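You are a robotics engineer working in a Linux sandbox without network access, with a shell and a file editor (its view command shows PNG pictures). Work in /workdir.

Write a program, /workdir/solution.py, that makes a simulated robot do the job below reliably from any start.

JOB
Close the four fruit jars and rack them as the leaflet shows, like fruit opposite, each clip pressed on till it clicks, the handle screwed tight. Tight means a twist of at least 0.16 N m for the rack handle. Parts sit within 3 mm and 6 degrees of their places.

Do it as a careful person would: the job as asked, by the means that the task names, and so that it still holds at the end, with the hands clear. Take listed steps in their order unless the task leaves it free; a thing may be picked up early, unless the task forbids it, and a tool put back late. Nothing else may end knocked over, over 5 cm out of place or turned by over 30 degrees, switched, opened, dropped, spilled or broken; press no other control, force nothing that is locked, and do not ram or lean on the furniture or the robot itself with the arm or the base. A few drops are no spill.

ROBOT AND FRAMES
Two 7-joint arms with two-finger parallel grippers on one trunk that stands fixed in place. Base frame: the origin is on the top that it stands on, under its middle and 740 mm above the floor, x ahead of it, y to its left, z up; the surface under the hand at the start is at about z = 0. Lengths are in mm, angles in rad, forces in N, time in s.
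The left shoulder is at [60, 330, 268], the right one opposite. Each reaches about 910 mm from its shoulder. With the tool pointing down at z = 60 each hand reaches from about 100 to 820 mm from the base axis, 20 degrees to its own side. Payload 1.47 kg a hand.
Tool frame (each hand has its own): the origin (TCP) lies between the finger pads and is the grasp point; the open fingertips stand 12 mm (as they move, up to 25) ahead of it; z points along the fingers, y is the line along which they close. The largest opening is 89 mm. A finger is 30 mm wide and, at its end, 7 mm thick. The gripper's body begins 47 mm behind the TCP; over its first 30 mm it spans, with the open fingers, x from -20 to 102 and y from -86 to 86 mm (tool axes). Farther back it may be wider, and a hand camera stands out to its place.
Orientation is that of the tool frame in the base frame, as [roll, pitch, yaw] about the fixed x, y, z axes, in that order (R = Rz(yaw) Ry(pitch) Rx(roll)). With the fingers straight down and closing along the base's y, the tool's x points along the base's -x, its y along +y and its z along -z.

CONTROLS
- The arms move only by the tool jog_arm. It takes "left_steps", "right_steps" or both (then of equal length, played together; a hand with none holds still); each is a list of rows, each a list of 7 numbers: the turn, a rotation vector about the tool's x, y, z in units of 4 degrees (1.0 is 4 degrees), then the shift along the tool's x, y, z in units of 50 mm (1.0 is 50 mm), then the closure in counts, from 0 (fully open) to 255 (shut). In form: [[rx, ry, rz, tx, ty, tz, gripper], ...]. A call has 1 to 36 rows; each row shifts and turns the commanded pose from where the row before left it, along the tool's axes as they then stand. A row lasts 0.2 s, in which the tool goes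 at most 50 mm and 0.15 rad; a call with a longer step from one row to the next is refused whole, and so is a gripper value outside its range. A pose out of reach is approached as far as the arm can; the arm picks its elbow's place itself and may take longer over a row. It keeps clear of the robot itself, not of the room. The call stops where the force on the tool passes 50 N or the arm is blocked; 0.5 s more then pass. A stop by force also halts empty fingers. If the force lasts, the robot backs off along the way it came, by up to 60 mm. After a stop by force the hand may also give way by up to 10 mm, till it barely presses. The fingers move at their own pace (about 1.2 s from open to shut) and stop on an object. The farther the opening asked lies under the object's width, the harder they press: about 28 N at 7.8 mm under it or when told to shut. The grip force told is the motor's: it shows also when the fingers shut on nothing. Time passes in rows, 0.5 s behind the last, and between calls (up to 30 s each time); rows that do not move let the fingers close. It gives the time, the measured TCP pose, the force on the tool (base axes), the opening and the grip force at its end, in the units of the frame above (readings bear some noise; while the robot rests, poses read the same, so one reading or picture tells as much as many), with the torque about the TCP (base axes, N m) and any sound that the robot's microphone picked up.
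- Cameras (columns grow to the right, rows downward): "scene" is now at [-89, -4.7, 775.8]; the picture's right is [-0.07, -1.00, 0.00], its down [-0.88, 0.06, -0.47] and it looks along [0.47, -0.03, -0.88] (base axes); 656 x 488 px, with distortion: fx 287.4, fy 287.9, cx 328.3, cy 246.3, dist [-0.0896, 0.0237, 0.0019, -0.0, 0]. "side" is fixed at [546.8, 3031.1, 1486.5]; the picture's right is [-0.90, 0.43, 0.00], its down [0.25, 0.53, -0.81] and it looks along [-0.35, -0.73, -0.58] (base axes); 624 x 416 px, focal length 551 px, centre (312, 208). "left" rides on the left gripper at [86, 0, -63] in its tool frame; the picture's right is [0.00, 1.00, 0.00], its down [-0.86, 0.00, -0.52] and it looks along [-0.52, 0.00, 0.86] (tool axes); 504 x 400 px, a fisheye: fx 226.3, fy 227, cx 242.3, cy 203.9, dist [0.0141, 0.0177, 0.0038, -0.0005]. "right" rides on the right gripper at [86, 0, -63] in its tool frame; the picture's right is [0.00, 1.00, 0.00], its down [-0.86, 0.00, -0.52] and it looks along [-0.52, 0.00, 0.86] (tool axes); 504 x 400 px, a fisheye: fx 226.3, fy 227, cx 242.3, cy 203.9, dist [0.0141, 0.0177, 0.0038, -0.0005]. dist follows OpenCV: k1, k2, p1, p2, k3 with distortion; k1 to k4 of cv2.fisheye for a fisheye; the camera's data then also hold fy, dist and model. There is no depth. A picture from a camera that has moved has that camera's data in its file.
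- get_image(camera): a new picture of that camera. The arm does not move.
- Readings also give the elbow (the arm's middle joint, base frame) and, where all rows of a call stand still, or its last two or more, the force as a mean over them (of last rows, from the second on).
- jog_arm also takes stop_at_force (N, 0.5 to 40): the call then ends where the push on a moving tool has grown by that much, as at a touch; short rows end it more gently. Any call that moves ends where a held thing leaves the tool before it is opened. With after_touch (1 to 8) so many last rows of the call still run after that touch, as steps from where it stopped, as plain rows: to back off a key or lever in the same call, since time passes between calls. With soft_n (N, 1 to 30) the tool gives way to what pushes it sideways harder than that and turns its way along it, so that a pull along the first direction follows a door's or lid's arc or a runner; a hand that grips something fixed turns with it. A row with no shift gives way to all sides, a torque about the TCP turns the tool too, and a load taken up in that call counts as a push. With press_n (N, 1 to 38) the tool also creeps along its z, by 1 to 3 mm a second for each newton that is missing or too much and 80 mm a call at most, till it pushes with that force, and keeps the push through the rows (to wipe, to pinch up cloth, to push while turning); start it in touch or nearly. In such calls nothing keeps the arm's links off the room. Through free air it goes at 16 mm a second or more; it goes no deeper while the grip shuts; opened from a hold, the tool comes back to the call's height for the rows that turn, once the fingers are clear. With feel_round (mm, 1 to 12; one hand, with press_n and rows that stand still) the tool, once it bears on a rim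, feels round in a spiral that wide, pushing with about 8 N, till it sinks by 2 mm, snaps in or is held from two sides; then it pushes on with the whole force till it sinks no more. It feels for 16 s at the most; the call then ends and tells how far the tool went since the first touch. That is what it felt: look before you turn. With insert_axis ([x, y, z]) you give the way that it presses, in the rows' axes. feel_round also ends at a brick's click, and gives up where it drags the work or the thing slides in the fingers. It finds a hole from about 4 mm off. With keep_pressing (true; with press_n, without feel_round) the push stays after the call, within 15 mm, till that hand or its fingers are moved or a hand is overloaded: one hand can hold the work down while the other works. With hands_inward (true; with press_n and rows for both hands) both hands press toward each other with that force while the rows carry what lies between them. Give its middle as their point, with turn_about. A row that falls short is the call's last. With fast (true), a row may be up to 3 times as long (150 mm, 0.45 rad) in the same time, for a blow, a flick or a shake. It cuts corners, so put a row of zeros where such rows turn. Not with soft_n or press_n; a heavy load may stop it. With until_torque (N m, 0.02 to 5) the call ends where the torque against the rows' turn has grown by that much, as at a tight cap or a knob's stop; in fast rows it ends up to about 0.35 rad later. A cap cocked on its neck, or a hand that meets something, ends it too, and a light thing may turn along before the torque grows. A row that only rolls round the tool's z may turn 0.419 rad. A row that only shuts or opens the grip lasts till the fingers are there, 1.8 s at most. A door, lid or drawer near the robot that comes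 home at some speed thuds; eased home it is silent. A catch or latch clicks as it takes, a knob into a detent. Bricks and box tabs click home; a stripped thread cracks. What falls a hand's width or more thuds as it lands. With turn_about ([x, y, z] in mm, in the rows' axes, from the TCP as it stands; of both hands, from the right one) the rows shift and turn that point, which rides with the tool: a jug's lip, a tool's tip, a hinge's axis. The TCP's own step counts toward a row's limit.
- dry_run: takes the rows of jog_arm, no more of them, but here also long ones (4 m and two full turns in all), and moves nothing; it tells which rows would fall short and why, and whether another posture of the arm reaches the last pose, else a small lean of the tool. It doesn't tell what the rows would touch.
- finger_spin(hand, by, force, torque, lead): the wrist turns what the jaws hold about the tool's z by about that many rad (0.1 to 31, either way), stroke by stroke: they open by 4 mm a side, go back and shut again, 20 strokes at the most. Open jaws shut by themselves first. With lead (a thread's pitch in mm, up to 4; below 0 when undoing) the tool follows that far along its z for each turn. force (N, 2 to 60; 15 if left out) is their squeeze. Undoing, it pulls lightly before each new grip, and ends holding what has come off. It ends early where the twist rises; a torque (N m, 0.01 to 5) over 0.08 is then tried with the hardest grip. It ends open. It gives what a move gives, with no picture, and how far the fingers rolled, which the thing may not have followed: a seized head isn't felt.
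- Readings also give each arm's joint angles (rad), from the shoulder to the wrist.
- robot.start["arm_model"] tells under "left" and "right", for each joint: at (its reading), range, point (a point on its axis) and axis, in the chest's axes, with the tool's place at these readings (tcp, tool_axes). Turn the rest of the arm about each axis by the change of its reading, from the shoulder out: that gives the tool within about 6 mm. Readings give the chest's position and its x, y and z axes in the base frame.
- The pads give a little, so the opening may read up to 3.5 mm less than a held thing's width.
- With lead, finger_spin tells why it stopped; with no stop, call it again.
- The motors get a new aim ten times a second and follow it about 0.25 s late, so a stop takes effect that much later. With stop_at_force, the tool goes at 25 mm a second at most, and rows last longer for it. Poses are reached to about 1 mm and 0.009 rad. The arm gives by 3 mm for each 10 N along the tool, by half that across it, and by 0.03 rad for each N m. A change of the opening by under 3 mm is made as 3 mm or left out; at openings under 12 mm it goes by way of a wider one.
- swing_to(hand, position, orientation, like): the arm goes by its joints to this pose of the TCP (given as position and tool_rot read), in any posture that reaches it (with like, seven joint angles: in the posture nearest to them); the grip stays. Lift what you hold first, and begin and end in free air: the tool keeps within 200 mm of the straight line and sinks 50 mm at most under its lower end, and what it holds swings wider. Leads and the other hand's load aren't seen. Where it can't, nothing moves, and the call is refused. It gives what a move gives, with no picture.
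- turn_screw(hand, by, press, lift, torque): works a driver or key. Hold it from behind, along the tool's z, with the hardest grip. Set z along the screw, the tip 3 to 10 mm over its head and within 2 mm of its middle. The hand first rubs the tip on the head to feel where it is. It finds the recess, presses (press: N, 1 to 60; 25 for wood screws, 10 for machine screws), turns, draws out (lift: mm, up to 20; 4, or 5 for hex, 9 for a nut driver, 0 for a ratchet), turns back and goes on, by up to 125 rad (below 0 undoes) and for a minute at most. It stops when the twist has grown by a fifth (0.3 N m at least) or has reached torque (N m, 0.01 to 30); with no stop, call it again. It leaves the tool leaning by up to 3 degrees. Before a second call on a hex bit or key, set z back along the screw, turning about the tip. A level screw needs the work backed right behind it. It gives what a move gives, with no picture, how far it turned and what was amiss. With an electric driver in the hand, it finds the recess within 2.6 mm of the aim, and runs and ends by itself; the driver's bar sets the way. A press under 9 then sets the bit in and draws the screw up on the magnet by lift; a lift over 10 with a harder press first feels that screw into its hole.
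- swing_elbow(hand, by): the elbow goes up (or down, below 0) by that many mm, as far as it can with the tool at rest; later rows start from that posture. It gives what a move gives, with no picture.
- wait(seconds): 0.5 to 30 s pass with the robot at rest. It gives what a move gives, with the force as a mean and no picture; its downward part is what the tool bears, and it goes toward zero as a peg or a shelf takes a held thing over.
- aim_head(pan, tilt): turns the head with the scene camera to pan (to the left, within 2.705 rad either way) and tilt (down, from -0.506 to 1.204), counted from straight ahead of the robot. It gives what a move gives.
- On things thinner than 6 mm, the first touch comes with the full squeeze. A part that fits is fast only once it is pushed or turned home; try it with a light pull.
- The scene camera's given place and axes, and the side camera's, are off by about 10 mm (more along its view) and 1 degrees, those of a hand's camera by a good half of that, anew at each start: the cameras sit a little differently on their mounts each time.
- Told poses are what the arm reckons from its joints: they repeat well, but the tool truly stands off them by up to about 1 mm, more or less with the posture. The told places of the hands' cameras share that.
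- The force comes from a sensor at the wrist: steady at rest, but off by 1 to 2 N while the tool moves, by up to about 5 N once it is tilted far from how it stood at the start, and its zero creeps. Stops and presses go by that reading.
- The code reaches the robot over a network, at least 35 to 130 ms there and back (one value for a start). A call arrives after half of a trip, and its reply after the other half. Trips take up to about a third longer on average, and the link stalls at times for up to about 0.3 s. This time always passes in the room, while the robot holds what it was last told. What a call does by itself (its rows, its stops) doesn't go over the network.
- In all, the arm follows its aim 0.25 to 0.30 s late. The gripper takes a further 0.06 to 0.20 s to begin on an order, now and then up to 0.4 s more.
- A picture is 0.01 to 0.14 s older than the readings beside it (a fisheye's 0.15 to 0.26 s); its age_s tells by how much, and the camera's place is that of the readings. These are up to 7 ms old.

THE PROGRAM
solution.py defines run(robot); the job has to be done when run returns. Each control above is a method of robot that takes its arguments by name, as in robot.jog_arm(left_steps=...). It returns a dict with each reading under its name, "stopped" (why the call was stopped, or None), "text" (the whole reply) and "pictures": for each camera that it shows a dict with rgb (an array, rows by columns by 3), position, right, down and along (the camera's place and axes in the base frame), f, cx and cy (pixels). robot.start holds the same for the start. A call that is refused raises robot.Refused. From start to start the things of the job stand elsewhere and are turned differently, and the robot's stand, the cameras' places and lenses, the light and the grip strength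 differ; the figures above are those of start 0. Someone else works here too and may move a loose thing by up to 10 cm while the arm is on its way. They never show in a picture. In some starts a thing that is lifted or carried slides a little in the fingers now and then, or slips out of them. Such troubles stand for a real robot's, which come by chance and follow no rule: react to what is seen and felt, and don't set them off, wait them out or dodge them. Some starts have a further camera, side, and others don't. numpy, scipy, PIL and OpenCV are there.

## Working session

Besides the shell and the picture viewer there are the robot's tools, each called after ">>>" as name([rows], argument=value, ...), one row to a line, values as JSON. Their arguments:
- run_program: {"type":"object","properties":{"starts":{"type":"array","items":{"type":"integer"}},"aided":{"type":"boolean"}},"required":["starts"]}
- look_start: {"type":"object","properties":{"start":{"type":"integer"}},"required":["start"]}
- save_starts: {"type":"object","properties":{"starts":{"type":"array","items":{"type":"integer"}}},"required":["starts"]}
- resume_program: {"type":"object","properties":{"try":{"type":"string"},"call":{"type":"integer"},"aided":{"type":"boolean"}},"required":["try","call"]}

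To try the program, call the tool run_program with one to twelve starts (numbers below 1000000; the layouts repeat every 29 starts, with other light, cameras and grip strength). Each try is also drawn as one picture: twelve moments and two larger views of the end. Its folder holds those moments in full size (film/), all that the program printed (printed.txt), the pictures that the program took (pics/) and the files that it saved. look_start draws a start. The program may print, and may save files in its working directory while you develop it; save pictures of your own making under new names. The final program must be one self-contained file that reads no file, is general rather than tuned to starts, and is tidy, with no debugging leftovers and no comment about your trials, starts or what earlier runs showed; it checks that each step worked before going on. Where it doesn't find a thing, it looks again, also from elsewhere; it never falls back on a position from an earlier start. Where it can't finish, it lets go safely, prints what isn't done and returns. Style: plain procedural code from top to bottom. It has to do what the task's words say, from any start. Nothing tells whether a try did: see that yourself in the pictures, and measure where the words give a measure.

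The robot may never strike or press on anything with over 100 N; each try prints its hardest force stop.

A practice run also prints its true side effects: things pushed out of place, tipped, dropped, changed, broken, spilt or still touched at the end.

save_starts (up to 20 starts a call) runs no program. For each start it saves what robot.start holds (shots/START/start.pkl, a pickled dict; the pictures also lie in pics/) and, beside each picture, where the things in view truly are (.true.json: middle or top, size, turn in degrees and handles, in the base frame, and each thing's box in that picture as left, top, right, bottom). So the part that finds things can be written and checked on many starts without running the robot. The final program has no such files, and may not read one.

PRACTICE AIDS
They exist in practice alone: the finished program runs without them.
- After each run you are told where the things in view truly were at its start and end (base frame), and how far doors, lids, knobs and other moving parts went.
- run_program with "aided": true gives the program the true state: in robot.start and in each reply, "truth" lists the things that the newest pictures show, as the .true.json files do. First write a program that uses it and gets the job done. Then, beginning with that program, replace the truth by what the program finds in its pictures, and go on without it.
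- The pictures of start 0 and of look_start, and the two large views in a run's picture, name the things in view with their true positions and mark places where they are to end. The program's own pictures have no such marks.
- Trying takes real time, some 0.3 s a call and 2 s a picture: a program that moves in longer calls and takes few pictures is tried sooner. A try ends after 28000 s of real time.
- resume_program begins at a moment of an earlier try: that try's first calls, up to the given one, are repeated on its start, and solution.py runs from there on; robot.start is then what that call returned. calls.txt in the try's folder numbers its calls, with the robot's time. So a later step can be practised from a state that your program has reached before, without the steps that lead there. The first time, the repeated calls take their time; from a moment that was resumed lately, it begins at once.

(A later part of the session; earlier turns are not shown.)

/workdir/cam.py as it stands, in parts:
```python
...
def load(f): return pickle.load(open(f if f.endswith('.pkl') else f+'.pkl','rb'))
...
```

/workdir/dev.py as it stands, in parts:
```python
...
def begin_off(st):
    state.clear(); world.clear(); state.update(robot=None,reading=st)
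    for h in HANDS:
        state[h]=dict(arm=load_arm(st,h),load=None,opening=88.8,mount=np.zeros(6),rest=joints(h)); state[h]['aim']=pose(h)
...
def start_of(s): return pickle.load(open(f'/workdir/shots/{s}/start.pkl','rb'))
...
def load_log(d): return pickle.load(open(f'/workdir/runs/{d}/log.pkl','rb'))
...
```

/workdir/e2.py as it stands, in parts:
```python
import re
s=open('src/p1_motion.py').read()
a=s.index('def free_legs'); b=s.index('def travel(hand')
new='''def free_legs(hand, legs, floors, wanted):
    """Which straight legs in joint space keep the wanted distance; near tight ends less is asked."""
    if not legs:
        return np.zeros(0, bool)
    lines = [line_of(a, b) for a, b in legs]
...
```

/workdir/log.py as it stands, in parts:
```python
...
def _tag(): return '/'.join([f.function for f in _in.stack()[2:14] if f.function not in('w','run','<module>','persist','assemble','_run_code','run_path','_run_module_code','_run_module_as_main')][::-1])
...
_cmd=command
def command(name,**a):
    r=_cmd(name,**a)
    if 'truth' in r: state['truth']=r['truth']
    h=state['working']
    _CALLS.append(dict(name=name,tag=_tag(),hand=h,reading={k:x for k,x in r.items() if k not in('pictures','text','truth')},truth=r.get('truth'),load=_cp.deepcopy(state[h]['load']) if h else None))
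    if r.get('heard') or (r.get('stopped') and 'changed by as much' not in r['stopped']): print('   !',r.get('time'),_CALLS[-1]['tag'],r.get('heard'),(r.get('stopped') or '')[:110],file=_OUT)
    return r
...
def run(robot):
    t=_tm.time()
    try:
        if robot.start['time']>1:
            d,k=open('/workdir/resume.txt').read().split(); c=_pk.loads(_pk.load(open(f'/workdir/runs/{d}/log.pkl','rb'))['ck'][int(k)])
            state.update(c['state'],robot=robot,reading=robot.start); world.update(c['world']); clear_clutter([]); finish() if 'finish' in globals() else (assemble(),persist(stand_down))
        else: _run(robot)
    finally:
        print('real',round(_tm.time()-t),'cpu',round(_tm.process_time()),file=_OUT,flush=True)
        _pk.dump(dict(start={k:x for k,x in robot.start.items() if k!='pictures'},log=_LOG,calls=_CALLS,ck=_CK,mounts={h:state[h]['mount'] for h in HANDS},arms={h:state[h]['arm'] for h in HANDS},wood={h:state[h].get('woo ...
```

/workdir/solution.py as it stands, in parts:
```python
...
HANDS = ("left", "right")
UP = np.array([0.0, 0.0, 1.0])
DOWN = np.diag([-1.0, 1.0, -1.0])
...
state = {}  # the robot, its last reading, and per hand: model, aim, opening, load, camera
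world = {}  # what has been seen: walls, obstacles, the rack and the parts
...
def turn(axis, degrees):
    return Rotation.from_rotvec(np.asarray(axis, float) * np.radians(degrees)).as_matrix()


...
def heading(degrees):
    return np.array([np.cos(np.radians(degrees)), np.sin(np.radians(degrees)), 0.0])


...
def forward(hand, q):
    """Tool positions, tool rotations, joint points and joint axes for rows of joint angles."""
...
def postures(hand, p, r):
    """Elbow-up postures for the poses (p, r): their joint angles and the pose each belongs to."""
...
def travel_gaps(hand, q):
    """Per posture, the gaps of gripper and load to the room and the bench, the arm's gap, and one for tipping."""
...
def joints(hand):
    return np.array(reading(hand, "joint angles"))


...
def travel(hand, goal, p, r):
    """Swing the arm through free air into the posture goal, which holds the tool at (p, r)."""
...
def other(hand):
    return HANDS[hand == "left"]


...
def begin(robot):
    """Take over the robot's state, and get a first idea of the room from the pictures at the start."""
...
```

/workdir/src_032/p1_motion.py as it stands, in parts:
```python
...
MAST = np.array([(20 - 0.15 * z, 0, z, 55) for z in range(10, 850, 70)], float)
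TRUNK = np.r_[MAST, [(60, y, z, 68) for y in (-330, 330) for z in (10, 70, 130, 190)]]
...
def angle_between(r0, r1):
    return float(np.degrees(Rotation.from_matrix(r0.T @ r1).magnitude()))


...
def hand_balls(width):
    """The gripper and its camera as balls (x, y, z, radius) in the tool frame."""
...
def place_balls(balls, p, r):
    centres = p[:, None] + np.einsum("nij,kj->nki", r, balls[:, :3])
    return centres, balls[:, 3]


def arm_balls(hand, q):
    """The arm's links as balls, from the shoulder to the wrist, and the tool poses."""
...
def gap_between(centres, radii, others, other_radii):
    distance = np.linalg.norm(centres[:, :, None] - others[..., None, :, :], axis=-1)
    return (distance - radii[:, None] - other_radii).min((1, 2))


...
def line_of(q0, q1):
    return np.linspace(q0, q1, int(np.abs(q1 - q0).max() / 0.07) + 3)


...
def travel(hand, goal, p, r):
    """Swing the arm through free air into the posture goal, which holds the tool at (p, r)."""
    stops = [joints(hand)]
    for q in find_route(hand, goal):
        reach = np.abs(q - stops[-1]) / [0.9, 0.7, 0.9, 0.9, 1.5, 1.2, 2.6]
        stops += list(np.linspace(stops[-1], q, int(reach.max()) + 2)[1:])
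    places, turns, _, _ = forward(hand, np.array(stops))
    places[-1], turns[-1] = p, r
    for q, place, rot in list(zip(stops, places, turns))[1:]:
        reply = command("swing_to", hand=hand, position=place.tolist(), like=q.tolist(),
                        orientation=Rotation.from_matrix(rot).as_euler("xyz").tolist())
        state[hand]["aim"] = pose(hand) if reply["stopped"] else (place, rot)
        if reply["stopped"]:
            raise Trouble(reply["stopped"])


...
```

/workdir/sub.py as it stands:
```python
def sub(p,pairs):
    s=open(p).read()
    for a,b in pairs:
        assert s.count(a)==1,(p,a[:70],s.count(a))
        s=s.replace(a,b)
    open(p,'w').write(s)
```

```bash
cd /workdir && python - <<'E'
from sub import sub
sub('log.py',[('''    r=_cmd(name,**a)
''','''    try: r=_cmd(name,**a)
    except Trouble as e:
        _REF.append(dict(name=name,args=a,tag=_tag(),reading={k:x for k,x in state['reading'].items() if k not in('pictures','text','truth')},text=str(e))); raise
    if name=='swing_to' and np.abs(joints(a['hand'])-a['like']).max()>0.1: print('   ~',r.get('time'),a['hand'],np.round(a['like'],2).tolist(),np.round(joints(a['hand']),2).tolist(),file=_OUT)
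'''),('_CK=[]','_CK=[]; _REF=[]'),('dict(name=name,tag=_tag(),hand=h,','dict(name=name,args=a if name=="swing_to" else None,text=r["text"] if "out of reach" in r["text"] else None,tag=_tag(),hand=h,'),('calls=_CALLS,','calls=_CALLS,refused=_REF,')])
E
cat > x18.py <<'E'

def run(robot):
    import pickle
    begin(robot); out=[]; _c=globals()['command']
    def command(name,**a):
        if name!='swing_to': return _c(name,**a)
        h=a['hand']; e=dict(hand=h,q0=joints(h),like=np.array(a['like']),other=joints(other(h)),t0=state['reading']['time']); out.append(e)
        try: r=_c(name,**a)
        except Trouble as t: e['refused']=str(t); raise
        e.update(q=joints(h),stopped=r['stopped'],t=r['time']); return r
    globals()['command']=command
    rnd=np.random.default_rng(int(robot.start['left_position'][0]))
    def go(h,q):
        p,r,_,_=forward(h,q)
        try: travel(h,q,p[0],r[0])
        except Trouble as t: out.append(dict(note=str(t)))
    go('left',np.array([-0.9,-0.3,0,1.7,0,1.6,0.])); state['left']['rest']=joints('left'); state['working']='right'
    rests=[(0,-1.1,0,1.5,0,1.6,0),(0,-1.1,0,1.5,0,1.0,0),(0,-0.9,0,2.0,0,1.0,0),(0,-1.1,0,2.2,0,0.6,0),(0,-0.7,0,1.2,0,1.6,0),(0,-1.2,0,0.9,0,1.8,0),(0,-0.6,0,0.8,0,1.2,0)]
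    for k in range(110):
        if k%4==3: go('right',np.array(rests[k//4%len(rests)],float)); continue
        for _ in range(50):
            p=np.array([rnd.uniform(130,450),rnd.uniform(-480,50),rnd.uniform(210,330)]); r=turn(heading(rnd.uniform(0,360)),rnd.choice([0,0,15,30,60]))@turn(UP,rnd.uniform(0,360))@DOWN
            Q,_=postures('right',p[None],r[None])
            Q=Q[travel_gaps('right',Q).min(1)>10] if len(Q) else Q
            if len(Q): go('right',Q[rnd.integers(len(Q))]); break
    pickle.dump(dict(out=out,arms={h:state[h]['arm'] for h in HANDS},bench=world['bench']),open('sw.pkl','wb'))
E
cat src/p*.py x18.py > solution.py
```

```text
(no output)
```

>>> run_program(starts=[2])

```text
start 2: the program ran to its end; ended at 516 s after 255 calls; force stops 0; side effects: none; picture: runs/033_start2/film.png
truly, at the start (base frame, mm): preserving rack middle [389.0, -290.0, 15.0], turned -90.0 degrees; cherry jar middle [155.0, 44.0, 35.0], turned 98.0 degrees; rubber ring middle [270.0, -475.0, 18.0], turned -92.0 degrees; glass lid middle [260.0, 124.0, 7.0], turned 128.0 degrees; yellow plum jar middle [469.0, -99.0, 35.0], turned -155.0 degrees; rubber ring middle [268.0, -565.0, 18.0], turned -92.0 degrees; glass lid middle [235.0, -90.0, 7.0], turned -126.0 degrees; cherry jar middle [381.0, -30.0, 35.0], turned 178.0 degrees; rubber ring middle [360.0, -477.0, 18.0], turned -92.0 degrees; glass lid middle [194.0, -265.0, 7.0], turned 65.0 degrees; yellow plum jar middle [457.0, 119.0, 35.0], turned -24.0 degrees; rubber ring middle [358.0, -567.0, 18.0], turned -92.0 degrees; glass lid middle [482.0, -4.0, 7.0], turned -47.0 degrees; spring clip middle [511.0, -377.0, 8.0], turned -101.0 degrees; spring clip middle [206.0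, -369.0, 8.0], turned -151.0 degrees; spring clip middle [460.0, -506.0, 8.0], turned 93.0 degrees
truly, at the end (base frame, mm): preserving rack middle [389.0, -290.0, 15.0], turned -90.0 degrees; cherry jar middle [155.0, 44.0, 35.0], turned 98.0 degrees; rubber ring middle [270.0, -475.0, 18.0], turned -92.0 degrees; glass lid middle [260.0, 124.0, 7.0], turned 128.0 degrees; yellow plum jar middle [469.0, -99.0, 35.0], turned -155.0 degrees; rubber ring middle [268.0, -565.0, 18.0], turned -92.0 degrees; glass lid middle [235.0, -90.0, 7.0], turned -126.0 degrees; cherry jar middle [381.0, -30.0, 35.0], turned 178.0 degrees; rubber ring middle [360.0, -477.0, 18.0], turned -92.0 degrees; glass lid middle [194.0, -265.0, 7.0], turned 65.0 degrees; yellow plum jar middle [457.0, 119.0, 35.0], turned -24.0 degrees; rubber ring middle [358.0, -567.0, 18.0], turned -92.0 degrees; glass lid middle [482.0, -4.0, 7.0], turned -47.0 degrees; spring clip middle [511.0, -377.0, 8.0], turned -101.0 degrees; spring clip middle [206.0, -369.0, 8.0], turned -151.0 degrees; spring clip middle [460.0, -506.0, 8.0], turned 93.0 degrees
```

```bash
cd /workdir && cat > t33.py <<'E'
exec(open('dev.py').read())
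np.set_printoptions(precision=2,suppress=True,linewidth=220)
D=pickle.load(open(f'runs/{sys.argv[1]}/sw.pkl','rb')); begin_off(start_of(2))
print([e['note'][:40] for e in D['out'] if 'note' in e]); n=0
for e in D['out']:
    if 'note' in e: continue
    h=e['hand']; line=np.linspace(e['q0'],e['like'],30); p,r,pts,_=forward(h,line); a,b=p[0],p[-1]; t=np.clip((p-a)@(b-a)/((b-a)@(b-a)+1e-9),0,1)
    dev=np.linalg.norm(p-a-t[:,None]*(b-a),axis=1).max(); sink=min(a[2],b[2])-p[:,2].min(); wr=np.hypot(*(pts[:,5]-pts[:,0])[:,:2].T)
    bad='refused' in e or np.abs(e['q']-e['like']).max()>0.08; n+=1
    if bad or dev>110 or sink>30 or e['like'][1]<-0.55 and e['like'][2]==0: print('BAD' if bad else 'ok ',e['q0'],e['like'],'REF' if 'refused' in e else e['q'] if bad else '',f'dev {dev:.0f} sink {sink:.0f} wr {wr.min():.0f}..{wr[-1]:.0f}')
print(n)
E
python t33.py 033_start2 | cut -c1-215
```

```text
['swing_to was refused: it found no way th', 'swing_to was refused: it found no way th', 'swing_to was refused: it found no way th', 'swing_to was refused: it found no way th', 'swing_to was refused: it found no way
BAD [ 0.75  0.05  0.09  1.84 -0.01  1.25 -2.3 ] [-0.08 -0.12  0.05  1.77 -0.    1.42 -1.15] [ 0.01 -0.12 -0.04  1.77 -0.01  1.43 -1.14] dev 47 sink 0 wr 363..363
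ok  [ 1.01 -0.92 -0.    2.63 -0.29  1.7  -0.5 ] [ 1.76 -1.02  0.    2.72 -0.38  1.8  -1.29]  dev 4 sink 0 wr 128..128
ok  [ 1.24 -0.73 -0.22  2.55 -0.16  1.3  -1.49] [ 0.57 -0.63  0.    2.6   0.    1.18 -0.77]  dev 5 sink 0 wr 200..215
ok  [ 0.29 -0.86  0.    2.05  0.    1.39 -0.38] [ 0.  -1.1  0.   1.5  0.   1.6  0. ]  dev 35 sink 0 wr 0..175
BAD [ 0.64 -0.93 -0.16  1.8  -0.11  1.66  0.78] [ 1.36 -0.77 -0.33  2.11 -0.27  1.73  1.6 ] [ 1.27 -0.75 -0.28  2.11 -0.23  1.72  1.55] dev 21 sink 0 wr 63..184
BAD [ 1.27 -0.75 -0.28  2.11 -0.23  1.72  1.55] [ 2.04 -0.6  -0.5   2.42 -0.4   1.79  2.4 ] [ 1.92 -0.57 -0.41  2.42 -0.37  1.77  2.34] dev 16 sink 0 wr 183..252
ok  [ 0.26 -0.91 -0.12  2.65  0.02  1.45  0.71] [-0.54 -1.08  0.    2.77  0.2   1.27 -0.08]  dev 9 sink 0 wr 115..115
ok  [ 0.64 -1.24 -0.25  2.03 -0.29  1.57 -1.1 ] [ 0.  -1.1  0.   1.5  0.   1.   0. ]  dev 37 sink 0 wr 121..175
BAD [-0.34 -1.14  0.    2.11  0.02  1.42 -0.31] [-0.72 -1.18  0.    2.71  0.09  1.85 -0.65] REF dev 36 sink 0 wr 1..89
ok  [-0.34 -1.14  0.    2.11  0.02  1.42 -0.31] [ 0.24 -0.91  0.    2.36  0.11  1.56  0.49]  dev 27 sink 0 wr 0..131
ok  [ 0.22 -0.91  0.01  2.36  0.12  1.56  0.49] [ 0.81 -0.68  0.    2.61  0.19  1.7   1.29]  dev 26 sink 0 wr 132..203
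ok  [ 0.77 -0.68  0.04  2.61  0.21  1.71  1.27] [ 0.02 -0.65  0.    2.41 -0.    1.38  1.68]  dev 38 sink 0 wr 204..215
ok  [-0.01 -0.65  0.02  2.41  0.01  1.38  1.66] [ 0.  -0.9  0.   2.   0.   1.   0. ]  dev 43 sink 0 wr 73..73
BAD [ 0.61 -0.61 -0.3   2.04 -0.2   1.29  0.62] [ 1.31 -0.33 -0.67  2.08 -0.46  1.6   1.27] [ 1.23 -0.31 -0.6   2.08 -0.43  1.59  1.25] dev 11 sink 0 wr 223..331
BAD [ 0.28 -0.33  0.26  2.43  0.81  1.19  2.22] [0.33 0.07 0.   2.27 1.27 1.11 2.52] [0.18 0.07 0.15 2.27 1.26 1.11 2.52] dev 15 sink 0 wr 292..373
BAD [ 0.11 -0.52  0.06  2.24  0.62  0.85  1.27] [ 0.  -1.1  0.   2.2  0.   0.6  0. ] [ 1.15 -0.7  -0.06  1.59  1.95 -1.28 -2.34] dev 34 sink 0 wr 33..33
BAD [ 1.15 -0.7  -0.06  1.59  1.95 -1.28 -2.34] [ 0.79 -0.72  0.13  1.87  1.3  -0.24 -0.76] [ 0.49 -0.74  0.22  1.8   1.69 -0.06 -0.99] dev 56 sink 0 wr 74..133
ok  [ 0.06 -0.78  0.51  2.42  0.    1.85  2.41] [-0.05 -1.1   0.    2.66  0.26  1.55  1.46]  dev 8 sink 6 wr 103..103
BAD [ 1.22  0.16 -0.38  1.82  2.25 -0.64  0.31] [ 1.41  0.71 -0.8   1.78  2.76 -1.44 -0.37] [ 1.36  0.68 -0.72  1.79  2.72 -1.46 -0.32] dev 51 sink 7 wr 442..499
ok  [ 0.47 -0.53 -0.09  1.39  0.06  1.09 -0.02] [ 0.  -0.7  0.   1.2  0.   1.6  0. ]  dev 19 sink 0 wr 10..52
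ok  [ 0.   -0.7   0.    1.21 -0.    1.59 -0.  ] [-0.27 -0.92  0.    1.99 -0.    1.55 -0.32]  dev 18 sink 0 wr 1..63
ok  [-0.25 -0.92 -0.01  1.99 -0.01  1.55 -0.32] [-0.54 -1.13  0.    2.77 -0.    1.5  -0.64]  dev 18 sink 0 wr 64..105
ok  [-0.55 -1.13  0.01  2.77  0.    1.5  -0.65] [-0.56 -0.9   0.    2.79  0.24  1.12 -1.98]  dev 4 sink 0 wr 104..153
BAD [ 0.14 -0.7  -0.15  1.19  0.17  1.89 -0.02] [ 0.  -1.2  0.   0.9  0.   1.8  0. ] REF dev 36 sink 0 wr 76..429
BAD [ 0.14 -0.7  -0.15  1.19  0.17  1.89 -0.02] [-0.03 -0.55  0.17  1.54 -0.86  0.89  0.03] [ 0.84 -0.54 -0.15  1.5  -1.42  1.27  0.18] dev 52 sink 0 wr 20..144
ok  [ 0.84 -0.54 -0.15  1.5  -1.42  1.27  0.18] [-0.19 -0.41  0.48  1.89 -1.89 -0.1   0.07]  dev 111 sink 0 wr 139..291
ok  [-0.35 -0.79  0.26  2.54 -0.98  0.64 -0.83] [-0.35 -1.05  0.    2.69 -0.    1.51 -1.31]  dev 72 sink 0 wr 118..118
ok  [ 0.83 -0.66 -0.44  1.19  0.78  0.31  0.4 ] [ 0.  -0.6  0.   0.8  0.   1.2  0. ]  dev 43 sink 0 wr 107..130
ok  [ 0.21 -0.76 -0.    1.68 -0.03  1.34 -1.45] [ 0.36 -0.91  0.    2.54 -0.    1.51 -2.92]  dev 37 sink 0 wr 63..148
ok  [ 0.87 -1.08 -0.01  2.66 -0.12  1.48 -2.87] [ 1.35 -1.25  0.    2.78 -0.21  1.46 -2.85]  dev 3 sink 0 wr 78..78
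BAD [ 1.37 -0.67 -0.29  2.39 -0.17  1.36  0.8 ] [ 1.48 -0.4  -0.5   2.19 -0.2   1.32  2.67] [ 1.38 -0.39 -0.42  2.19 -0.16  1.31  2.64] dev 3 sink 0 wr 220..302
BAD [ 0.64 -0.74 -0.19  1.85 -0.05  1.45  1.29] [ 0.  -1.1  0.   1.5  0.   1.6  0. ] [-0.94 -0.96 -0.3   1.43  0.82  1.92 -0.58] dev 47 sink 0 wr 43..175
ok  [ 0.34 -1.16 -0.1   2.4   0.28  1.65 -0.14] [ 0.97 -1.26  0.    2.89 -0.    1.51  0.09]  dev 13 sink 0 wr 62..84
ok  [ 0.74 -0.81 -0.43  1.61  0.97  0.21  0.81] [ 0.  -1.1  0.   1.5  0.   1.   0. ]  dev 46 sink 0 wr 119..175
BAD [ 1.   -1.32 -0.5   2.67  0.01  1.58 -2.29] [ 1.13 -1.12 -0.77  2.49  0.81  0.61 -1.  ] [ 0.76 -0.85 -0.62  2.44  1.19  0.94 -1.24] dev 66 sink 0 wr 139..227
ok  [ 0.29 -0.46  0.51  2.27  0.02  1.11  2.33] [ 0.  -0.9  0.   2.   0.   1.   0. ]  dev 64 sink 0 wr 73..73
ok  [ 0.49 -0.97  0.    2.23 -0.06  1.47  0.63] [ 0.99 -1.03  0.    2.47 -0.12  1.94  1.27]  dev 20 sink 0 wr 92..105
BAD [ 0.02 -0.35 -0.5   2.26  0.08  1.52  0.82] [ 0.62 -0.66 -1.    2.36 -0.26  1.65  2.83] [ 0.53 -0.59 -0.94  2.37 -0.21  1.63  2.76] dev 12 sink 0 wr 298..305
ok  [ 0.22 -0.83 -0.44  2.28 -0.07  1.12  1.35] [ 0.  -1.1  0.   2.2  0.   0.6  0. ]  dev 32 sink 0 wr 33..33
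ok  [-0.05 -0.7   0.03  2.4   0.27  1.53  2.38] [-0.53 -1.16  0.    2.62  0.5   1.86  2.54]  dev 13 sink 0 wr 84..84
ok  [-0.28 -0.93  0.01  1.91  0.26  1.74  1.26] [ 0.  -0.7  0.   1.2  0.   1.6  0. ]  dev 12 sink 0 wr 2..52
ok  [ 0.  -0.7  0.   1.2  0.   1.6  0. ] [ 0.35 -0.92  0.    1.96 -0.09  1.67  1.15]  dev 18 sink 0 wr 1..56
ok  [ 0.37 -0.92 -0.    1.96 -0.1   1.67  1.16] [ 0.7  -1.14  0.    2.72 -0.19  1.74  2.3 ]  dev 18 sink 0 wr 55..100
ok  [ 0.28 -0.41  0.    2.45  0.    1.11 -0.5 ] [ 0.14 -0.81  0.    1.67  0.    1.45 -0.25]  dev 68 sink 0 wr 36..36
BAD [ 0.15 -0.81 -0.    1.68 -0.01  1.45 -0.24] [ 0.  -1.2  0.   0.9  0.   1.8  0. ] [ 0.51 -1.    0.78  0.86 -0.92  2.02  0.38] dev 67 sink 0 wr 8..429
BAD [ 1.49 -0.9  -0.27  1.98  0.76  0.27  0.44] [ 2.   -0.86 -0.8   2.54  1.56 -0.61  0.5 ] [ 1.91 -0.8  -0.76  2.54  1.59 -0.53  0.5 ] dev 89 sink 0 wr 121..244
BAD [ 1.34 -0.28 -0.53  1.96  1.87 -0.35 -1.96] [ 1.11 -0.08 -0.27  1.86  0.94  0.72 -1.15] [ 1.2  -0.09 -0.35  1.86  0.93  0.72 -1.15] dev 80 sink 0 wr 335..380
ok  [ 0.42 -0.24  0.02  1.26  0.    1.51 -0.17] [ 0.  -0.6  0.   0.8  0.   1.2  0. ]  dev 72 sink 0 wr 4..130
ok  [ 0.9  -0.34 -0.42  2.16  0.18  1.63  1.98] [ 0.9  -0.91  0.    2.59 -0.    1.46  1.06]  dev 12 sink 0 wr 150..150
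ok  [ 0.86 -0.91  0.03  2.58  0.02  1.47  1.03] [ 1.2  -0.65  0.    2.64  0.39  0.72 -0.92]  dev 7 sink 1 wr 150..209
ok  [ 0.6  -0.87  0.    2.06  0.2   1.17 -0.46] [ 0.  -1.1  0.   1.5  0.   1.6  0. ]  dev 50 sink 0 wr 1..175
ok  [ 0.23 -1.12 -0.    2.24  0.54  1.19 -0.64] [ 0.44 -1.14  0.    2.97  1.08  0.79 -1.29]  dev 24 sink 0 wr 32..107
ok  [ 0.2  -0.34  0.02  2.44  0.36  2.03  0.33] [-0.17 -0.41  0.45  2.27 -0.59  1.05 -0.01]  dev 75 sink 37 wr 287..295
ok  [-0.19 -0.93  0.01  1.65 -0.34  0.36 -0.1 ] [ 0.  -1.1  0.   1.5  0.   1.   0. ]  dev 9 sink 0 wr 38..175
ok  [ 0.49 -0.94  0.01  2.    0.08  1.09  0.71] [ 1.03 -0.79  0.    2.51  0.13  1.19  1.44]  dev 43 sink 0 wr 54..179
BAD [ 0.98 -0.79  0.03  2.5   0.16  1.2   1.41] [ 1.09 -0.91 -0.63  2.29  1.36  0.01  0.91] [ 0.88 -0.8  -0.56  2.27  1.53  0.18  0.83] dev 156 sink 0 wr 172..228
ok  [ 0.88 -0.8  -0.56  2.27  1.53  0.18  0.83] [ 1.19 -1.03 -1.3   2.08  2.57 -1.17  0.41]  dev 140 sink 0 wr 229..393
BAD [ 1.19 -1.03 -1.3   2.08  2.56 -1.17  0.41] [ 0.35 -0.88 -0.65  2.37  1.35 -0.1   1.55] [ 0.1  -0.74 -0.54  2.33  1.58  0.11  1.44] dev 96 sink 0 wr 232..232
ok  [ 0.1  -0.74 -0.54  2.33  1.58  0.11  1.44] [-0.49 -0.73  0.    2.65  0.13  0.98  2.7 ]  dev 93 sink 0 wr 193..193
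ok  [-0.24 -0.81  0.    2.32  0.06  0.99  1.35] [ 0.  -0.9  0.   2.   0.   1.   0. ]  dev 13 sink 0 wr 73..73
BAD [ 1.42 -0.11 -0.85  1.83  1.94 -0.4  -1.5 ] [ 2.16  0.28 -1.3   1.75  2.9  -1.11 -2.25] [ 2.08  0.22 -1.15  1.75  2.82 -1.13 -2.18] dev 41 sink 0 wr 383..431
ok  [ 0.79 -1.06 -0.23  2.66 -0.19  1.51 -0.89] [ 0.8  -1.11  0.    2.75 -0.    1.49 -2.37]  dev 3 sink 0 wr 109..109
ok  [ 0.82 -1.11 -0.02  2.76 -0.02  1.49 -2.35] [ 0.  -1.1  0.   2.2  0.   0.6  0. ]  dev 90 sink 0 wr 33..33
BAD [ 0.28 -0.2   0.01  2.33  0.39  1.41  2.48] [-0.22  0.05  0.    2.24  0.76  1.64  2.78] [-0.1   0.05 -0.12  2.24  0.76  1.64  2.78] dev 5 sink 3 wr 325..376
ok  [-0.09 -0.32 -0.03  1.71  0.39  1.62  1.38] [ 0.  -0.7  0.   1.2  0.   1.6  0. ]  dev 38 sink 0 wr 3..52
BAD [ 0.2  -0.13  0.04  2.19 -0.74  1.84  2.4 ] [ 0.57  0.04 -0.03  1.76 -1.29  1.06  2.23] [ 0.34  0.04  0.21  1.75 -1.3   1.07  2.23] dev 61 sink 0 wr 354..415
ok  [ 0.28 -0.39  0.    2.26 -0.01  1.27  2.11] [ 0.14 -0.8   0.    1.58 -0.    1.53  1.05]  dev 59 sink 0 wr 15..15
BAD [ 0.12 -0.79  0.    1.58  0.02  1.54  1.04] [ 0.  -1.2  0.   0.9  0.   1.8  0. ] REF dev 58 sink 0 wr 1..429
BAD [ 0.12 -0.79  0.    1.58  0.02  1.54  1.04] [-0.76 -0.56  0.44  1.97 -0.56  0.64  0.79] [-1.78  0.81  2.5   1.89 -1.73  1.64  1.17] dev 28 sink 0 wr 15..248
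ok  [-1.78  0.81  2.5   1.89 -1.73  1.64  1.17] [-1.63 -0.33  0.87  2.36 -1.14 -0.26  0.54]  dev 190 sink 82 wr 244..321
BAD [-2.52 -0.12  1.33  2.77 -1.7  -1.19  0.27] [-1.79 -0.14  0.86  2.48 -1.14 -0.48  0.23] [-1.71 -0.12  0.78  2.48 -1.14 -0.47  0.23] dev 23 sink 4 wr 250..316
BAD [-0.33 -0.16 -0.08  1.93 -0.01  0.92  0.15] [ 0.29 -0.02 -0.37  1.89  0.05  1.36  0.15] [ 0.17 -0.03 -0.25  1.89  0.05  1.36  0.15] dev 16 sink 0 wr 356..396
BAD [ 1.51  0.53 -0.94  1.72  0.35  2.17  0.07] [ 0.99 -0.09 -0.22  2.11  0.47  1.75 -0.62] [ 1.07 -0.1  -0.29  2.11  0.47  1.74 -0.62] dev 12 sink 4 wr 368..368
ok  [ 0.27 -0.65  0.23  1.65  0.28  1.25 -0.64] [ 0.  -0.6  0.   0.8  0.   1.2  0. ]  dev 61 sink 0 wr 38..130
BAD [ 0.   -0.58  0.    0.77 -0.    1.22  0.  ] [-0.6  -0.7   0.27  1.45 -0.49  0.3  -0.84] [-0.32 -0.65  0.21  1.41 -0.9   0.41 -0.61] dev 27 sink 0 wr 65..103
BAD [-1.17 -0.81  0.53  2.14 -0.96 -0.62 -1.71] [-1.79 -0.94  0.8   2.82 -1.46 -1.55 -2.52] [-1.7  -0.87  0.74  2.82 -1.49 -1.46 -2.53] dev 57 sink 0 wr 198..198
BAD [-1.7  -0.87  0.74  2.82 -1.49 -1.46 -2.53] [-1.53 -0.76  0.66  2.75 -0.83 -0.71 -1.57] [-1.61 -0.8   0.7   2.73 -0.89 -0.75 -1.48] dev 24 sink 0 wr 197..211
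ok  [-0.97 -0.85  0.49  2.52  0.37  1.42  2.05] [-0.43 -0.93  0.    2.44  0.02  1.9  -0.24]  dev 13 sink 0 wr 133..133
ok  [-0.21 -1.01  0.    1.97  0.01  1.75 -0.11] [ 0.  -1.1  0.   1.5  0.   1.6  0. ]  dev 21 sink 0 wr 3..175
ok  [ 0.  -1.1  0.   1.5  0.   1.6  0. ] [-0.79 -0.46  0.5   2.35  0.23  1.21  2.4 ]  dev 127 sink 0 wr 56..283
BAD [ 0.64 -0.08  0.02  1.87 -0.    1.36  0.04] [ 0.58 -0.12 -0.5   2.12 -0.59  2.04  1.96] [ 0.45 -0.11 -0.38  2.12 -0.59  2.03  1.94] dev 54 sink 25 wr 364..364
BAD [ 0.19 -0.59 -0.17  1.8  -0.28  1.52  0.95] [ 0.  -1.1  0.   1.5  0.   1.   0. ] [ 1.24 -0.86  0.42  1.4  -1.45  1.67  0.61] dev 63 sink 0 wr 33..175
BAD [ 0.16 -0.41 -0.02  2.17 -0.21  2.05 -0.18] [-0.67 -0.98  0.    2.56  0.2   2.05  1.31] REF dev 23 sink 0 wr 128..128
BAD [ 0.16 -0.41 -0.02  2.17 -0.21  2.05 -0.18] [ 0.  -0.9  0.   2.   0.   1.   0. ] [-1.27 -0.48  0.35  1.28 -2.24 -1.46  2.58] dev 75 sink 0 wr 73..73
BAD [-1.27 -0.48  0.35  1.28 -2.24 -1.46  2.58] [-0.4  -0.64  0.24  1.8  -1.67 -0.65  2.7 ] REF dev 25 sink 0 wr 149..172
BAD [-1.27 -0.48  0.35  1.28 -2.24 -1.46  2.58] [-1.22 -0.54  0.4   1.63 -1.52 -0.44  1.8 ] [-2.19 -0.85  0.5   1.52 -1.1  -1.04  2.16] dev 45 sink 0 wr 149..205
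ok  [-2.19 -0.85  0.5   1.52 -1.1  -1.04  2.16] [-1.18 -0.61  0.45  1.98 -0.8   0.59  1.02]  dev 126 sink 0 wr 186..238
ok  [ 0.79 -0.85 -0.48  2.58 -0.08  0.12  1.19] [ 0.  -1.1  0.   2.2  0.   0.6  0. ]  dev 42 sink 0 wr 33..33
ok  [-0.58 -0.58  0.25  1.59 -0.89  0.65  0.04] [ 0.  -0.7  0.   1.2  0.   1.6  0. ]  dev 25 sink 0 wr 22..52
BAD [ 0.01 -0.69  0.    1.19 -0.01  1.6   0.01] [-0.48 -0.73  0.43  1.52 -0.88  0.65 -0.67] REF dev 53 sink 0 wr 45..165
ok  [-0.3  -0.68  0.01  1.89  0.07  1.53  0.76] [-0.58 -0.66  0.    2.58  0.13  1.45  1.52]  dev 30 sink 0 wr 150..210
BAD [-1.1  -0.78  0.48  2.32  0.36  1.67  0.26] [-1.72 -0.96  1.    2.06  0.63  1.92 -1.07] [-1.65 -0.87  1.    2.07  0.58  1.86 -1.  ] dev 17 sink 0 wr 216..332
BAD [-0.35 -0.83  0.33  1.18 -0.03  1.93 -0.33] [ 0.  -1.2  0.   0.9  0.   1.8  0. ] REF dev 36 sink 0 wr 185..429
ok  [ 0.52 -0.76  0.17  1.84 -0.05  1.51 -0.48] [ 1.4  -0.69  0.    2.51 -0.08  1.08 -0.63]  dev 41 sink 0 wr 118..204
255
```

```bash
cd /workdir && cat > t34.py <<'E'
exec(open('dev.py').read())
np.set_printoptions(precision=2,suppress=True,linewidth=220)
R=[]
for d in sys.argv[1:]:
  D=pickle.load(open(f'runs/{d}/sw.pkl','rb')); begin_off(start_of(2))
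  for e in D['out']:
    if 'note' in e: continue
    h=e['hand']; p,r,pts,ax=forward(h,np.array([e['q0'],e['like']]))
    J=np.concatenate([np.cross(ax[1],p[1]-pts[1])/300,ax[1]],1).T; U,S,Vt=np.linalg.svd(J); n=Vt[-1]; want=(e['like']-e['q0'])@n
    dev=9 if 'refused' in e else np.abs(e['q']-e['like']).max(); lag=0 if dev==9 else (e['like']-e['q'])@n
    R.append((np.linalg.norm(p[1]-p[0]),angle_between(*r),dev,want,lag,S[-1],np.linalg.norm(pts[1,5]-pts[0,5]),p[1,2],p[0,2]))
R=np.array(R); bad=R[:,2]>0.45
print('bad: dist ang dev want lag smin wristmove z1 z0'); print(R[bad][np.argsort(R[bad][:,0])][:20])
for lo,hi in((0,60),(60,120),(120,180),(180,240),(240,300),(300,400),(400,900)):
    m=(R[:,0]>=lo)&(R[:,0]<hi); g=m&~bad&(np.abs(R[:,3])>0.25); print(lo,hi,m.sum(),'bad',(m&bad).sum(),'lag/want',np.median(R[g,4]/R[g,3]).round(2) if g.any() else '','max dev',R[m&~bad,2].max().round(2) if (m&~bad).any() else '')
E
python t34.py 033_start2
```

```text
bad: dist ang dev want lag smin wristmove z1 z0
[[108.08 121.96   9.     0.15   0.     0.58 215.36 302.16 332.12]
 [172.36 102.53   9.    -0.24   0.     0.32 207.87 927.7  805.56]
 [211.15  52.03   0.96  -0.29  -1.25   0.07  97.54 812.2  658.01]
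 [225.51  68.95   0.87   0.08  -1.14   0.33 226.03 843.79 741.81]
 [227.81  58.08   9.     0.73   0.     0.16 128.04 744.16 658.01]
 [289.84  60.75   2.06  -0.6    0.16   0.39 278.36 623.83 695.12]
 [309.17  70.33   0.94  -0.98   1.41   0.33 312.86 760.06 571.14]
 [327.02  54.91   9.    -0.49   0.     0.5  201.07 261.57 567.35]
 [339.9   56.99   9.     0.05   0.     0.16 379.45 821.   734.9 ]
 [350.52 100.19   2.58  -0.15  -1.65   0.41 257.9  657.06 332.12]
 [356.67 112.2    2.34  -0.25   2.06   0.43 240.99 716.1  430.24]
 [368.66  52.02   9.     0.14   0.     0.16 407.79 821.   741.81]
 [452.98  73.45   9.    -0.37   0.     0.16 451.65 821.   695.12]
 [476.98  87.33   1.45  -0.68  -2.02   0.31 359.32 910.55 538.91]
 [479.23  50.61   0.92   0.01  -1.36   0.16 470.33 821.   675.99]]
0 60 8 bad 0 lag/want 0.0 max dev 0.03
60 120 41 bad 1 lag/want 0.02 max dev 0.12
120 180 30 bad 1 lag/want 0.01 max dev 0.41
180 240 39 bad 3 lag/want 0.05 max dev 0.12
240 300 44 bad 1 lag/want 0.03 max dev 0.39
300 400 59 bad 6 lag/want 0.06 max dev 0.38
400 900 34 bad 3 lag/want 0.01 max dev 0.23
```

```bash
cd /workdir && python - <<'E'
from sub import sub
sub('src/p1_motion.py',[('''        reach = np.abs(q - stops[-1]) / [0.9, 0.7, 0.9, 0.9, 1.5, 1.2, 2.6]
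        stops += list(np.linspace(stops[-1], q, int(reach.max()) + 2)[1:])
''','''        line = line_of(stops[-1], q)
        places, turns, points, _ = forward(hand, line)
        paces = [np.linalg.norm(np.diff(track, axis=0), axis=1).sum() / most for track, most in (
            (places, 190), (points[:, 5], 150), (turns[:, :, 2], 0.55), (line[:, :6], 0.9), (line[:, 6:], 1.6))]
        stops += list(np.linspace(stops[-1], q, int(max(paces)) + 2)[1:])
''')])
s=open('x18.py').read()
s=s.replace("rests=[(0,-1.1,0,1.5,0,1.6,0),(0,-1.1,0,1.5,0,1.0,0),(0,-0.9,0,2.0,0,1.0,0),(0,-1.1,0,2.2,0,0.6,0),(0,-0.7,0,1.2,0,1.6,0),(0,-1.2,0,0.9,0,1.8,0),(0,-0.6,0,0.8,0,1.2,0)]","rests=[(0,-1.1,0,1.5,0,1.6,0),(0,-0.6,0,1.7,0,1.4,0),(0,-0.9,0,2.4,0,1.0,0)]").replace('range(110)','range(160)')
open('x18.py','w').write(s)
E
cat src/p*.py x18.py > solution.py
```

```text
(no output)
```

>>> run_program(starts=[2])

```text
start 2: the program ran to its end; ended at 975 s after 634 calls; force stops 0; side effects: none; picture: runs/034_start2/film.png
truly, at the start (base frame, mm): preserving rack middle [389.0, -290.0, 15.0], turned -90.0 degrees; cherry jar middle [155.0, 44.0, 35.0], turned 98.0 degrees; rubber ring middle [270.0, -475.0, 18.0], turned -92.0 degrees; glass lid middle [260.0, 124.0, 7.0], turned 128.0 degrees; yellow plum jar middle [469.0, -99.0, 35.0], turned -155.0 degrees; rubber ring middle [268.0, -565.0, 18.0], turned -92.0 degrees; glass lid middle [235.0, -90.0, 7.0], turned -126.0 degrees; cherry jar middle [381.0, -30.0, 35.0], turned 178.0 degrees; rubber ring middle [360.0, -477.0, 18.0], turned -92.0 degrees; glass lid middle [194.0, -265.0, 7.0], turned 65.0 degrees; yellow plum jar middle [457.0, 119.0, 35.0], turned -24.0 degrees; rubber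 ring middle [358.0, -567.0, 18.0], turned -92.0 degrees; glass lid middle [482.0, -4.0, 7.0], turned -47.0 degrees; spring clip middle [511.0, -377.0, 8.0], turned -101.0 degrees; spring clip middle [206.0, -369.0, 8.0], turned -151.0 degrees; spring clip middle [460.0, -506.0, 8.0], turned 93.0 degrees
truly, at the end (base frame, mm): preserving rack middle [389.0, -290.0, 15.0], turned -90.0 degrees; cherry jar middle [155.0, 44.0, 35.0], turned 98.0 degrees; rubber ring middle [270.0, -475.0, 18.0], turned -92.0 degrees; glass lid middle [260.0, 124.0, 7.0], turned 128.0 degrees; yellow plum jar middle [469.0, -99.0, 35.0], turned -155.0 degrees; rubber ring middle [268.0, -565.0, 18.0], turned -92.0 degrees; glass lid middle [235.0, -90.0, 7.0], turned -126.0 degrees; cherry jar middle [381.0, -30.0, 35.0], turned 178.0 degrees; rubber ring middle [360.0, -477.0, 18.0], turned -92.0 degrees; glass lid middle [194.0, -265.0, 7.0], turned 65.0 degrees; yellow plum jar middle [457.0, 119.0, 35.0], turned -24.0 degrees; rubber ring middle [358.0, -567.0, 18.0], turned -92.0 degrees; glass lid middle [482.0, -4.0, 7.0], turned -47.0 degrees; spring clip middle [511.0, -377.0, 8.0], turned -101.0 degrees; spring clip middle [206.0, -369.0, 8.0], turned -151.0 degrees; spring clip middle [460.0, -506.0, 8.0], turned 93.0 degrees
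```

```bash
cd /workdir && python t34.py 034_start2; python - <<'E'
exec(open('/workdir/dev.py').read())
np.set_printoptions(precision=2,suppress=True,linewidth=220)
D=pickle.load(open('runs/034_start2/sw.pkl','rb')); begin_off(start_of(2))
for e in D['out']:
    if 'note' in e: continue
    if 'refused' in e or np.abs(e['q']-e['like']).max()>0.25: print(e['q0'],e['like'],e.get('q','REF'))
print([e['note'][:12] for e in D['out'] if 'note' in e])
E
```

```text
bad: dist ang dev want lag smin wristmove z1 z0
[[ 45.01  61.31   9.     0.07   0.     0.58  97.42 302.16 321.55]
 [ 89.24  19.48   0.88  -0.38  -1.27   0.18 118.37 620.67 632.44]
 [112.99  32.28   0.51  -0.74  -0.72   0.53  35.58 299.67 269.54]
 [141.96  15.96   9.    -0.29   0.     0.5   98.54 261.57 369.57]
 [150.33  59.72   0.47   0.82   0.84   0.28  46.4  506.54 501.38]
 [179.51  32.84   0.49   0.32  -0.69   0.36 126.04 632.07 612.73]]
0 60 37 bad 1 lag/want 0.02 max dev 0.09
60 120 194 bad 2 lag/want 0.03 max dev 0.25
120 180 360 bad 3 lag/want 0.05 max dev 0.37
180 240 42 bad 0 lag/want 0.03 max dev 0.35
240 300 1 bad 0 lag/want 0.36 max dev 0.08
300 400 0 bad 0 lag/want  max dev 
400 900 0 bad 0 lag/want  max dev 
[-0.48 -0.98  0.    2.37  0.07  1.7  -0.44] [-0.72 -1.18  0.    2.71  0.09  1.85 -0.65] REF
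[ 0.82 -1.08 -0.52  2.56  0.56  1.28 -1.93] [ 1.11 -1.15 -0.73  2.51  0.7   0.75 -1.19] [ 0.75 -0.9  -0.59  2.47  1.05  1.03 -1.43]
[ 0.75 -0.9  -0.59  2.47  1.05  1.03 -1.43] [ 1.16 -1.06 -0.84  2.44  1.04  0.33 -0.64] [ 0.69 -0.7  -0.66  2.39  1.47  0.78 -0.83]
[ 0.  -0.6  0.   1.7 -0.   1.4 -0. ] [ 0.03 -0.43 -0.16  1.79 -0.41  0.81  0.42] [ 0.52 -0.49 -0.46  1.76 -0.72  0.93  0.6 ]
[ 0.52 -0.49 -0.46  1.76 -0.72  0.93  0.6 ] [ 0.06 -0.26 -0.32  1.88 -0.81  0.22  0.85] [ 0.95 -0.49 -0.92  1.81 -1.38  0.54  1.12]
[ 1.06 -0.89 -0.54  2.32  1.2   0.19  0.97] [ 1.1  -0.93 -0.73  2.26  1.54 -0.16  0.84] [ 0.74 -0.72 -0.61  2.27  1.66  0.15  0.89]
[ 1.03 -0.15 -0.61  1.72  1.44  0.16 -1.1 ] [ 1.45 -0.01 -0.87  1.73  1.93 -0.27 -1.5 ] [ 1.08 -0.01 -0.5   1.75  1.87 -0.26 -1.43]
[-0.24 -0.7  -0.02  2.37 -0.01  2.05  0.56] [-0.67 -0.98  0.    2.56  0.2   2.05  1.31] REF
[ 0.08 -0.04  0.48  1.99  0.07  1.87  0.03] [ 0.63  0.01  0.    2.01  0.38  2.11 -0.18] [ 0.13  0.01  0.51  2.    0.38  2.11 -0.18]
['swing_to was', 'swing_to was']
```

```bash
cd /workdir && cat > t35.py <<'E'
exec(open('dev.py').read())
np.set_printoptions(precision=2,suppress=True,linewidth=220)
begin_off(start_of(2)); R=[]
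def gaps(h,q):
    c,rad,p,r=arm_balls(h,q); b=hand_balls(88); g,gr=place_balls(b[b[:,3]>10],p,r)
    return [gap_between(c[:,2:],rad[2:],MAST[:,:3],MAST[:,3])[0],gap_between(g,gr,MAST[:,:3],MAST[:,3])[0],gap_between(g,gr,c[:,:5],rad[:5])[0],gap_between(c[:,12:],rad[12:],c[:,:5],rad[:5])[0],gap_between(g,gr,c[:,5:12],rad[5:12])[0],gap_between(g,gr,TRUNK[-8:,:3],TRUNK[-8:,3]-16)[0]]
for d in ('033_start2','034_start2'):
    for e in pickle.load(open(f'runs/{d}/sw.pkl','rb'))['out']:
        if 'note' in e: continue
        if 'refused' in e and e['like'][3]>2.3: print('REF',np.round(gaps('right',e['like'])))
        elif 'q' in e: R.append(gaps(e['hand'],e['q']))
print('least accepted',np.sort(np.array(R),0)[:3].round())
for d in ('032_start10','032_start28','032_start3','032_start4','032_start13'):
    L=load_log(d); C=L['calls']; T=[l for l in open(f'runs/{d}/trace.txt') if 'RETRY' in l][:2]; print(d,[t[:40] for t in T])
    for t in T[:2 if '28' in d else 1]:
        t0=float(t.split()[0]); i=max(k for k,c in enumerate(C) if c['reading'].get('time',1e9)<t0+0.6)
        for c in C[i-2:i+1]:
            h=c['hand']; q=np.array(c['reading'][h+'_joint angles']); print('  ',c['reading']['time'],c['tag'][-40:],h,q,np.round(c['reading'][h+'_position']),np.round(gaps(h,q)))
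E
python t35.py; python - <<'E'
import pickle; print(pickle.load(open('/workdir/shots/2/start.pkl','rb'))['arm_model']['right']['range'])
E
```

```text
REF [ 75. 307.  19. 136. 106.  87.]
REF [ 95. 302.  30. 166.  91. 105.]
REF [ 75. 307.  19. 136. 106.  87.]
REF [ 95. 302.  30. 166.  91. 105.]
least accepted [[50. 36. 28. 37. 20. 74.]
 [50. 37. 29. 39. 20. 74.]
 [50. 50. 29. 40. 27. 78.]]
032_start10 ['623 RETRY the arm falls short\n', '822 RETRY the arm falls short\n']
[[-3.05433, 3.05433], [-2.02458, 2.05949], [-3.05433, 3.05433], [-0.05236, 3.15905], [-3.05433, 3.05433], [-1.65806, 3.10669], [-3.05433, 3.05433]]Traceback (most recent call last):
  File "/workdir/t35.py", line 18, in <module>
    h=c['hand']; q=np.array(c['reading'][h+'_joint angles']); print('  ',c['reading']['time'],c['tag'][-40:],h,q,np.round(c['reading'][h+'_position']),np.round(gaps(h,q)))
                            ~~~~~~~~~~~~^^^^^^^^^^^^^^^^^^^
KeyError: 'right_joint angles'
```

```bash
cd /workdir && sed -i "s/for c in C\[i-2:i+1\]:/for c in [c for c in C[i-3:i+1] if 'left_position' in c['reading']][-2:]:/" t35.py && python t35.py | tail -18; grep -n -B4 -m2 RETRY runs/032_start10/trace.txt | cut -c1-200
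```

```text
 [50. 50. 29. 40. 27. 78.]]
032_start10 ['623 RETRY the arm falls short\n', '822 RETRY the arm falls short\n']
   620.7 traced/add_clip/fetch/pick/glide right [-2.17  0.01  0.49  2.72 -2.69 -0.87 -2.76] [ 154. -451.   99.] [243. 355.  24.  46.  81.  26.]
   623.1 traced/add_clip/fetch/pick/settle/glide right [-2.13  0.12  0.5   2.77 -2.65 -0.71 -2.78] [ 167. -437.   66.] [257. 345.  36.  35.  93.  16.]
032_start28 ["334 RETRY can't get to the ring: swing_t", '376 RETRY the arm falls short\n']
   332.7 _round/fetch/pick/aim_at/hover_at/travel left [-0.26 -0.25 -0.34  1.47  1.11  2.08 -0.62] [392. 314. 644.] [151. 467. 332. 285.  90. 490.]
   334.5 _round/fetch/pick/aim_at/hover_at/travel left [ 0.51  0.13 -0.13  1.57  0.55  1.52 -0.43] [477.  27. 369.] [148. 420. 375. 289. 124. 469.]
   371.0 traced/add_round/fetch/pick/glide left [ 1.31  0.82  0.04  1.14 -0.03  1.18  0.04] [ 220. -323.  124.] [ 79. 284. 447. 325. 137.  25.]
   375.8 traced/add_round/fetch/pick/settle/glide left [ 0.7   1.51  1.6   1.12 -1.53  1.62  0.52] [ 220. -322.   60.] [121. 278. 431. 346. 119.  26.]
032_start3 ["156 RETRY the cherry isn't between the f", "484 RETRY can't get to the rack: swing_t"]
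   154.6 traced/add_round/fetch/pick/grip right [ 1.1  -0.3   0.    2.93 -0.    0.51 -2.3 ] [185. -83.  57.] [118.  72. 182.  99. 144. 154.]
   156.4 traced/add_round/fetch/pick/grip right [ 1.1  -0.3   0.    2.93 -0.    0.51 -2.3 ] [185. -83.  57.] [118.  72. 182.  99. 144. 154.]
032_start4 ["174 RETRY can't get to the plum: swing_t", "224 RETRY can't get to the cherry: swing"]
   171.4 traced/add_round/fetch/pick/aim_at/grip right [ 0.47 -0.21  0.01  2.5   0.    0.84 -1.1 ] [ 393. -158.  149.] [154. 296. 246. 208. 144. 246.]
   174.4 _round/fetch/pick/aim_at/hover_at/travel right [0.73 0.01 0.2  2.3  0.09 0.71 0.73] [328.  51. 150.] [158. 226. 333. 230. 145. 271.]
032_start13 ["490 RETRY can't get to the lid: swing_to", "524 RETRY can't get to the lid: swing_to"]
   486.4 _round/fetch/pick/aim_at/hover_at/travel right [ 0.87  0.3  -0.03  1.52  0.04  1.19 -1.28] [450. 121. 284.] [150. 348. 412. 305. 137. 334.]
   489.8 _round/fetch/pick/aim_at/hover_at/travel right [ 1.13  0.36 -0.01  1.68  0.02  1.03  0.19] [310. 199. 195.] [153. 271. 420. 295. 141. 158.]
95-599 v68 plan_pick (clip False None) [0.0s]
96-599 v68 plan_pick (clip True (right {size: 64.4 opening: 78 cost: 7.02} tilt 30)) [0.7s]
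97-620 v69 see_again ({clip [182.5 -422.2 0.0] yaw: 133.01 False s0.57} -> {clip [181.5 -423.9 0.0] yaw: 131.02 False s0.59}) [0.0s]
98-623 pick TROUBLE the arm falls short
99:623 RETRY the arm falls short
--
129-808 v75 plan_pick (clip False None) [0.0s]
130-808 v75 plan_pick (clip True (right {size: 64.4 opening: 78 cost: 12.0} tilt 30)) [0.6s]
131-819 v76 see_again ({clip [181.5 -423.9 0.0] yaw: 131.02 False s0.59} -> {clip [181.1 -423.8 0.0] yaw: 130.82 False s0.62}) [0.0s]
132-822 pick TROUBLE the arm falls short
133:822 RETRY the arm falls short
```

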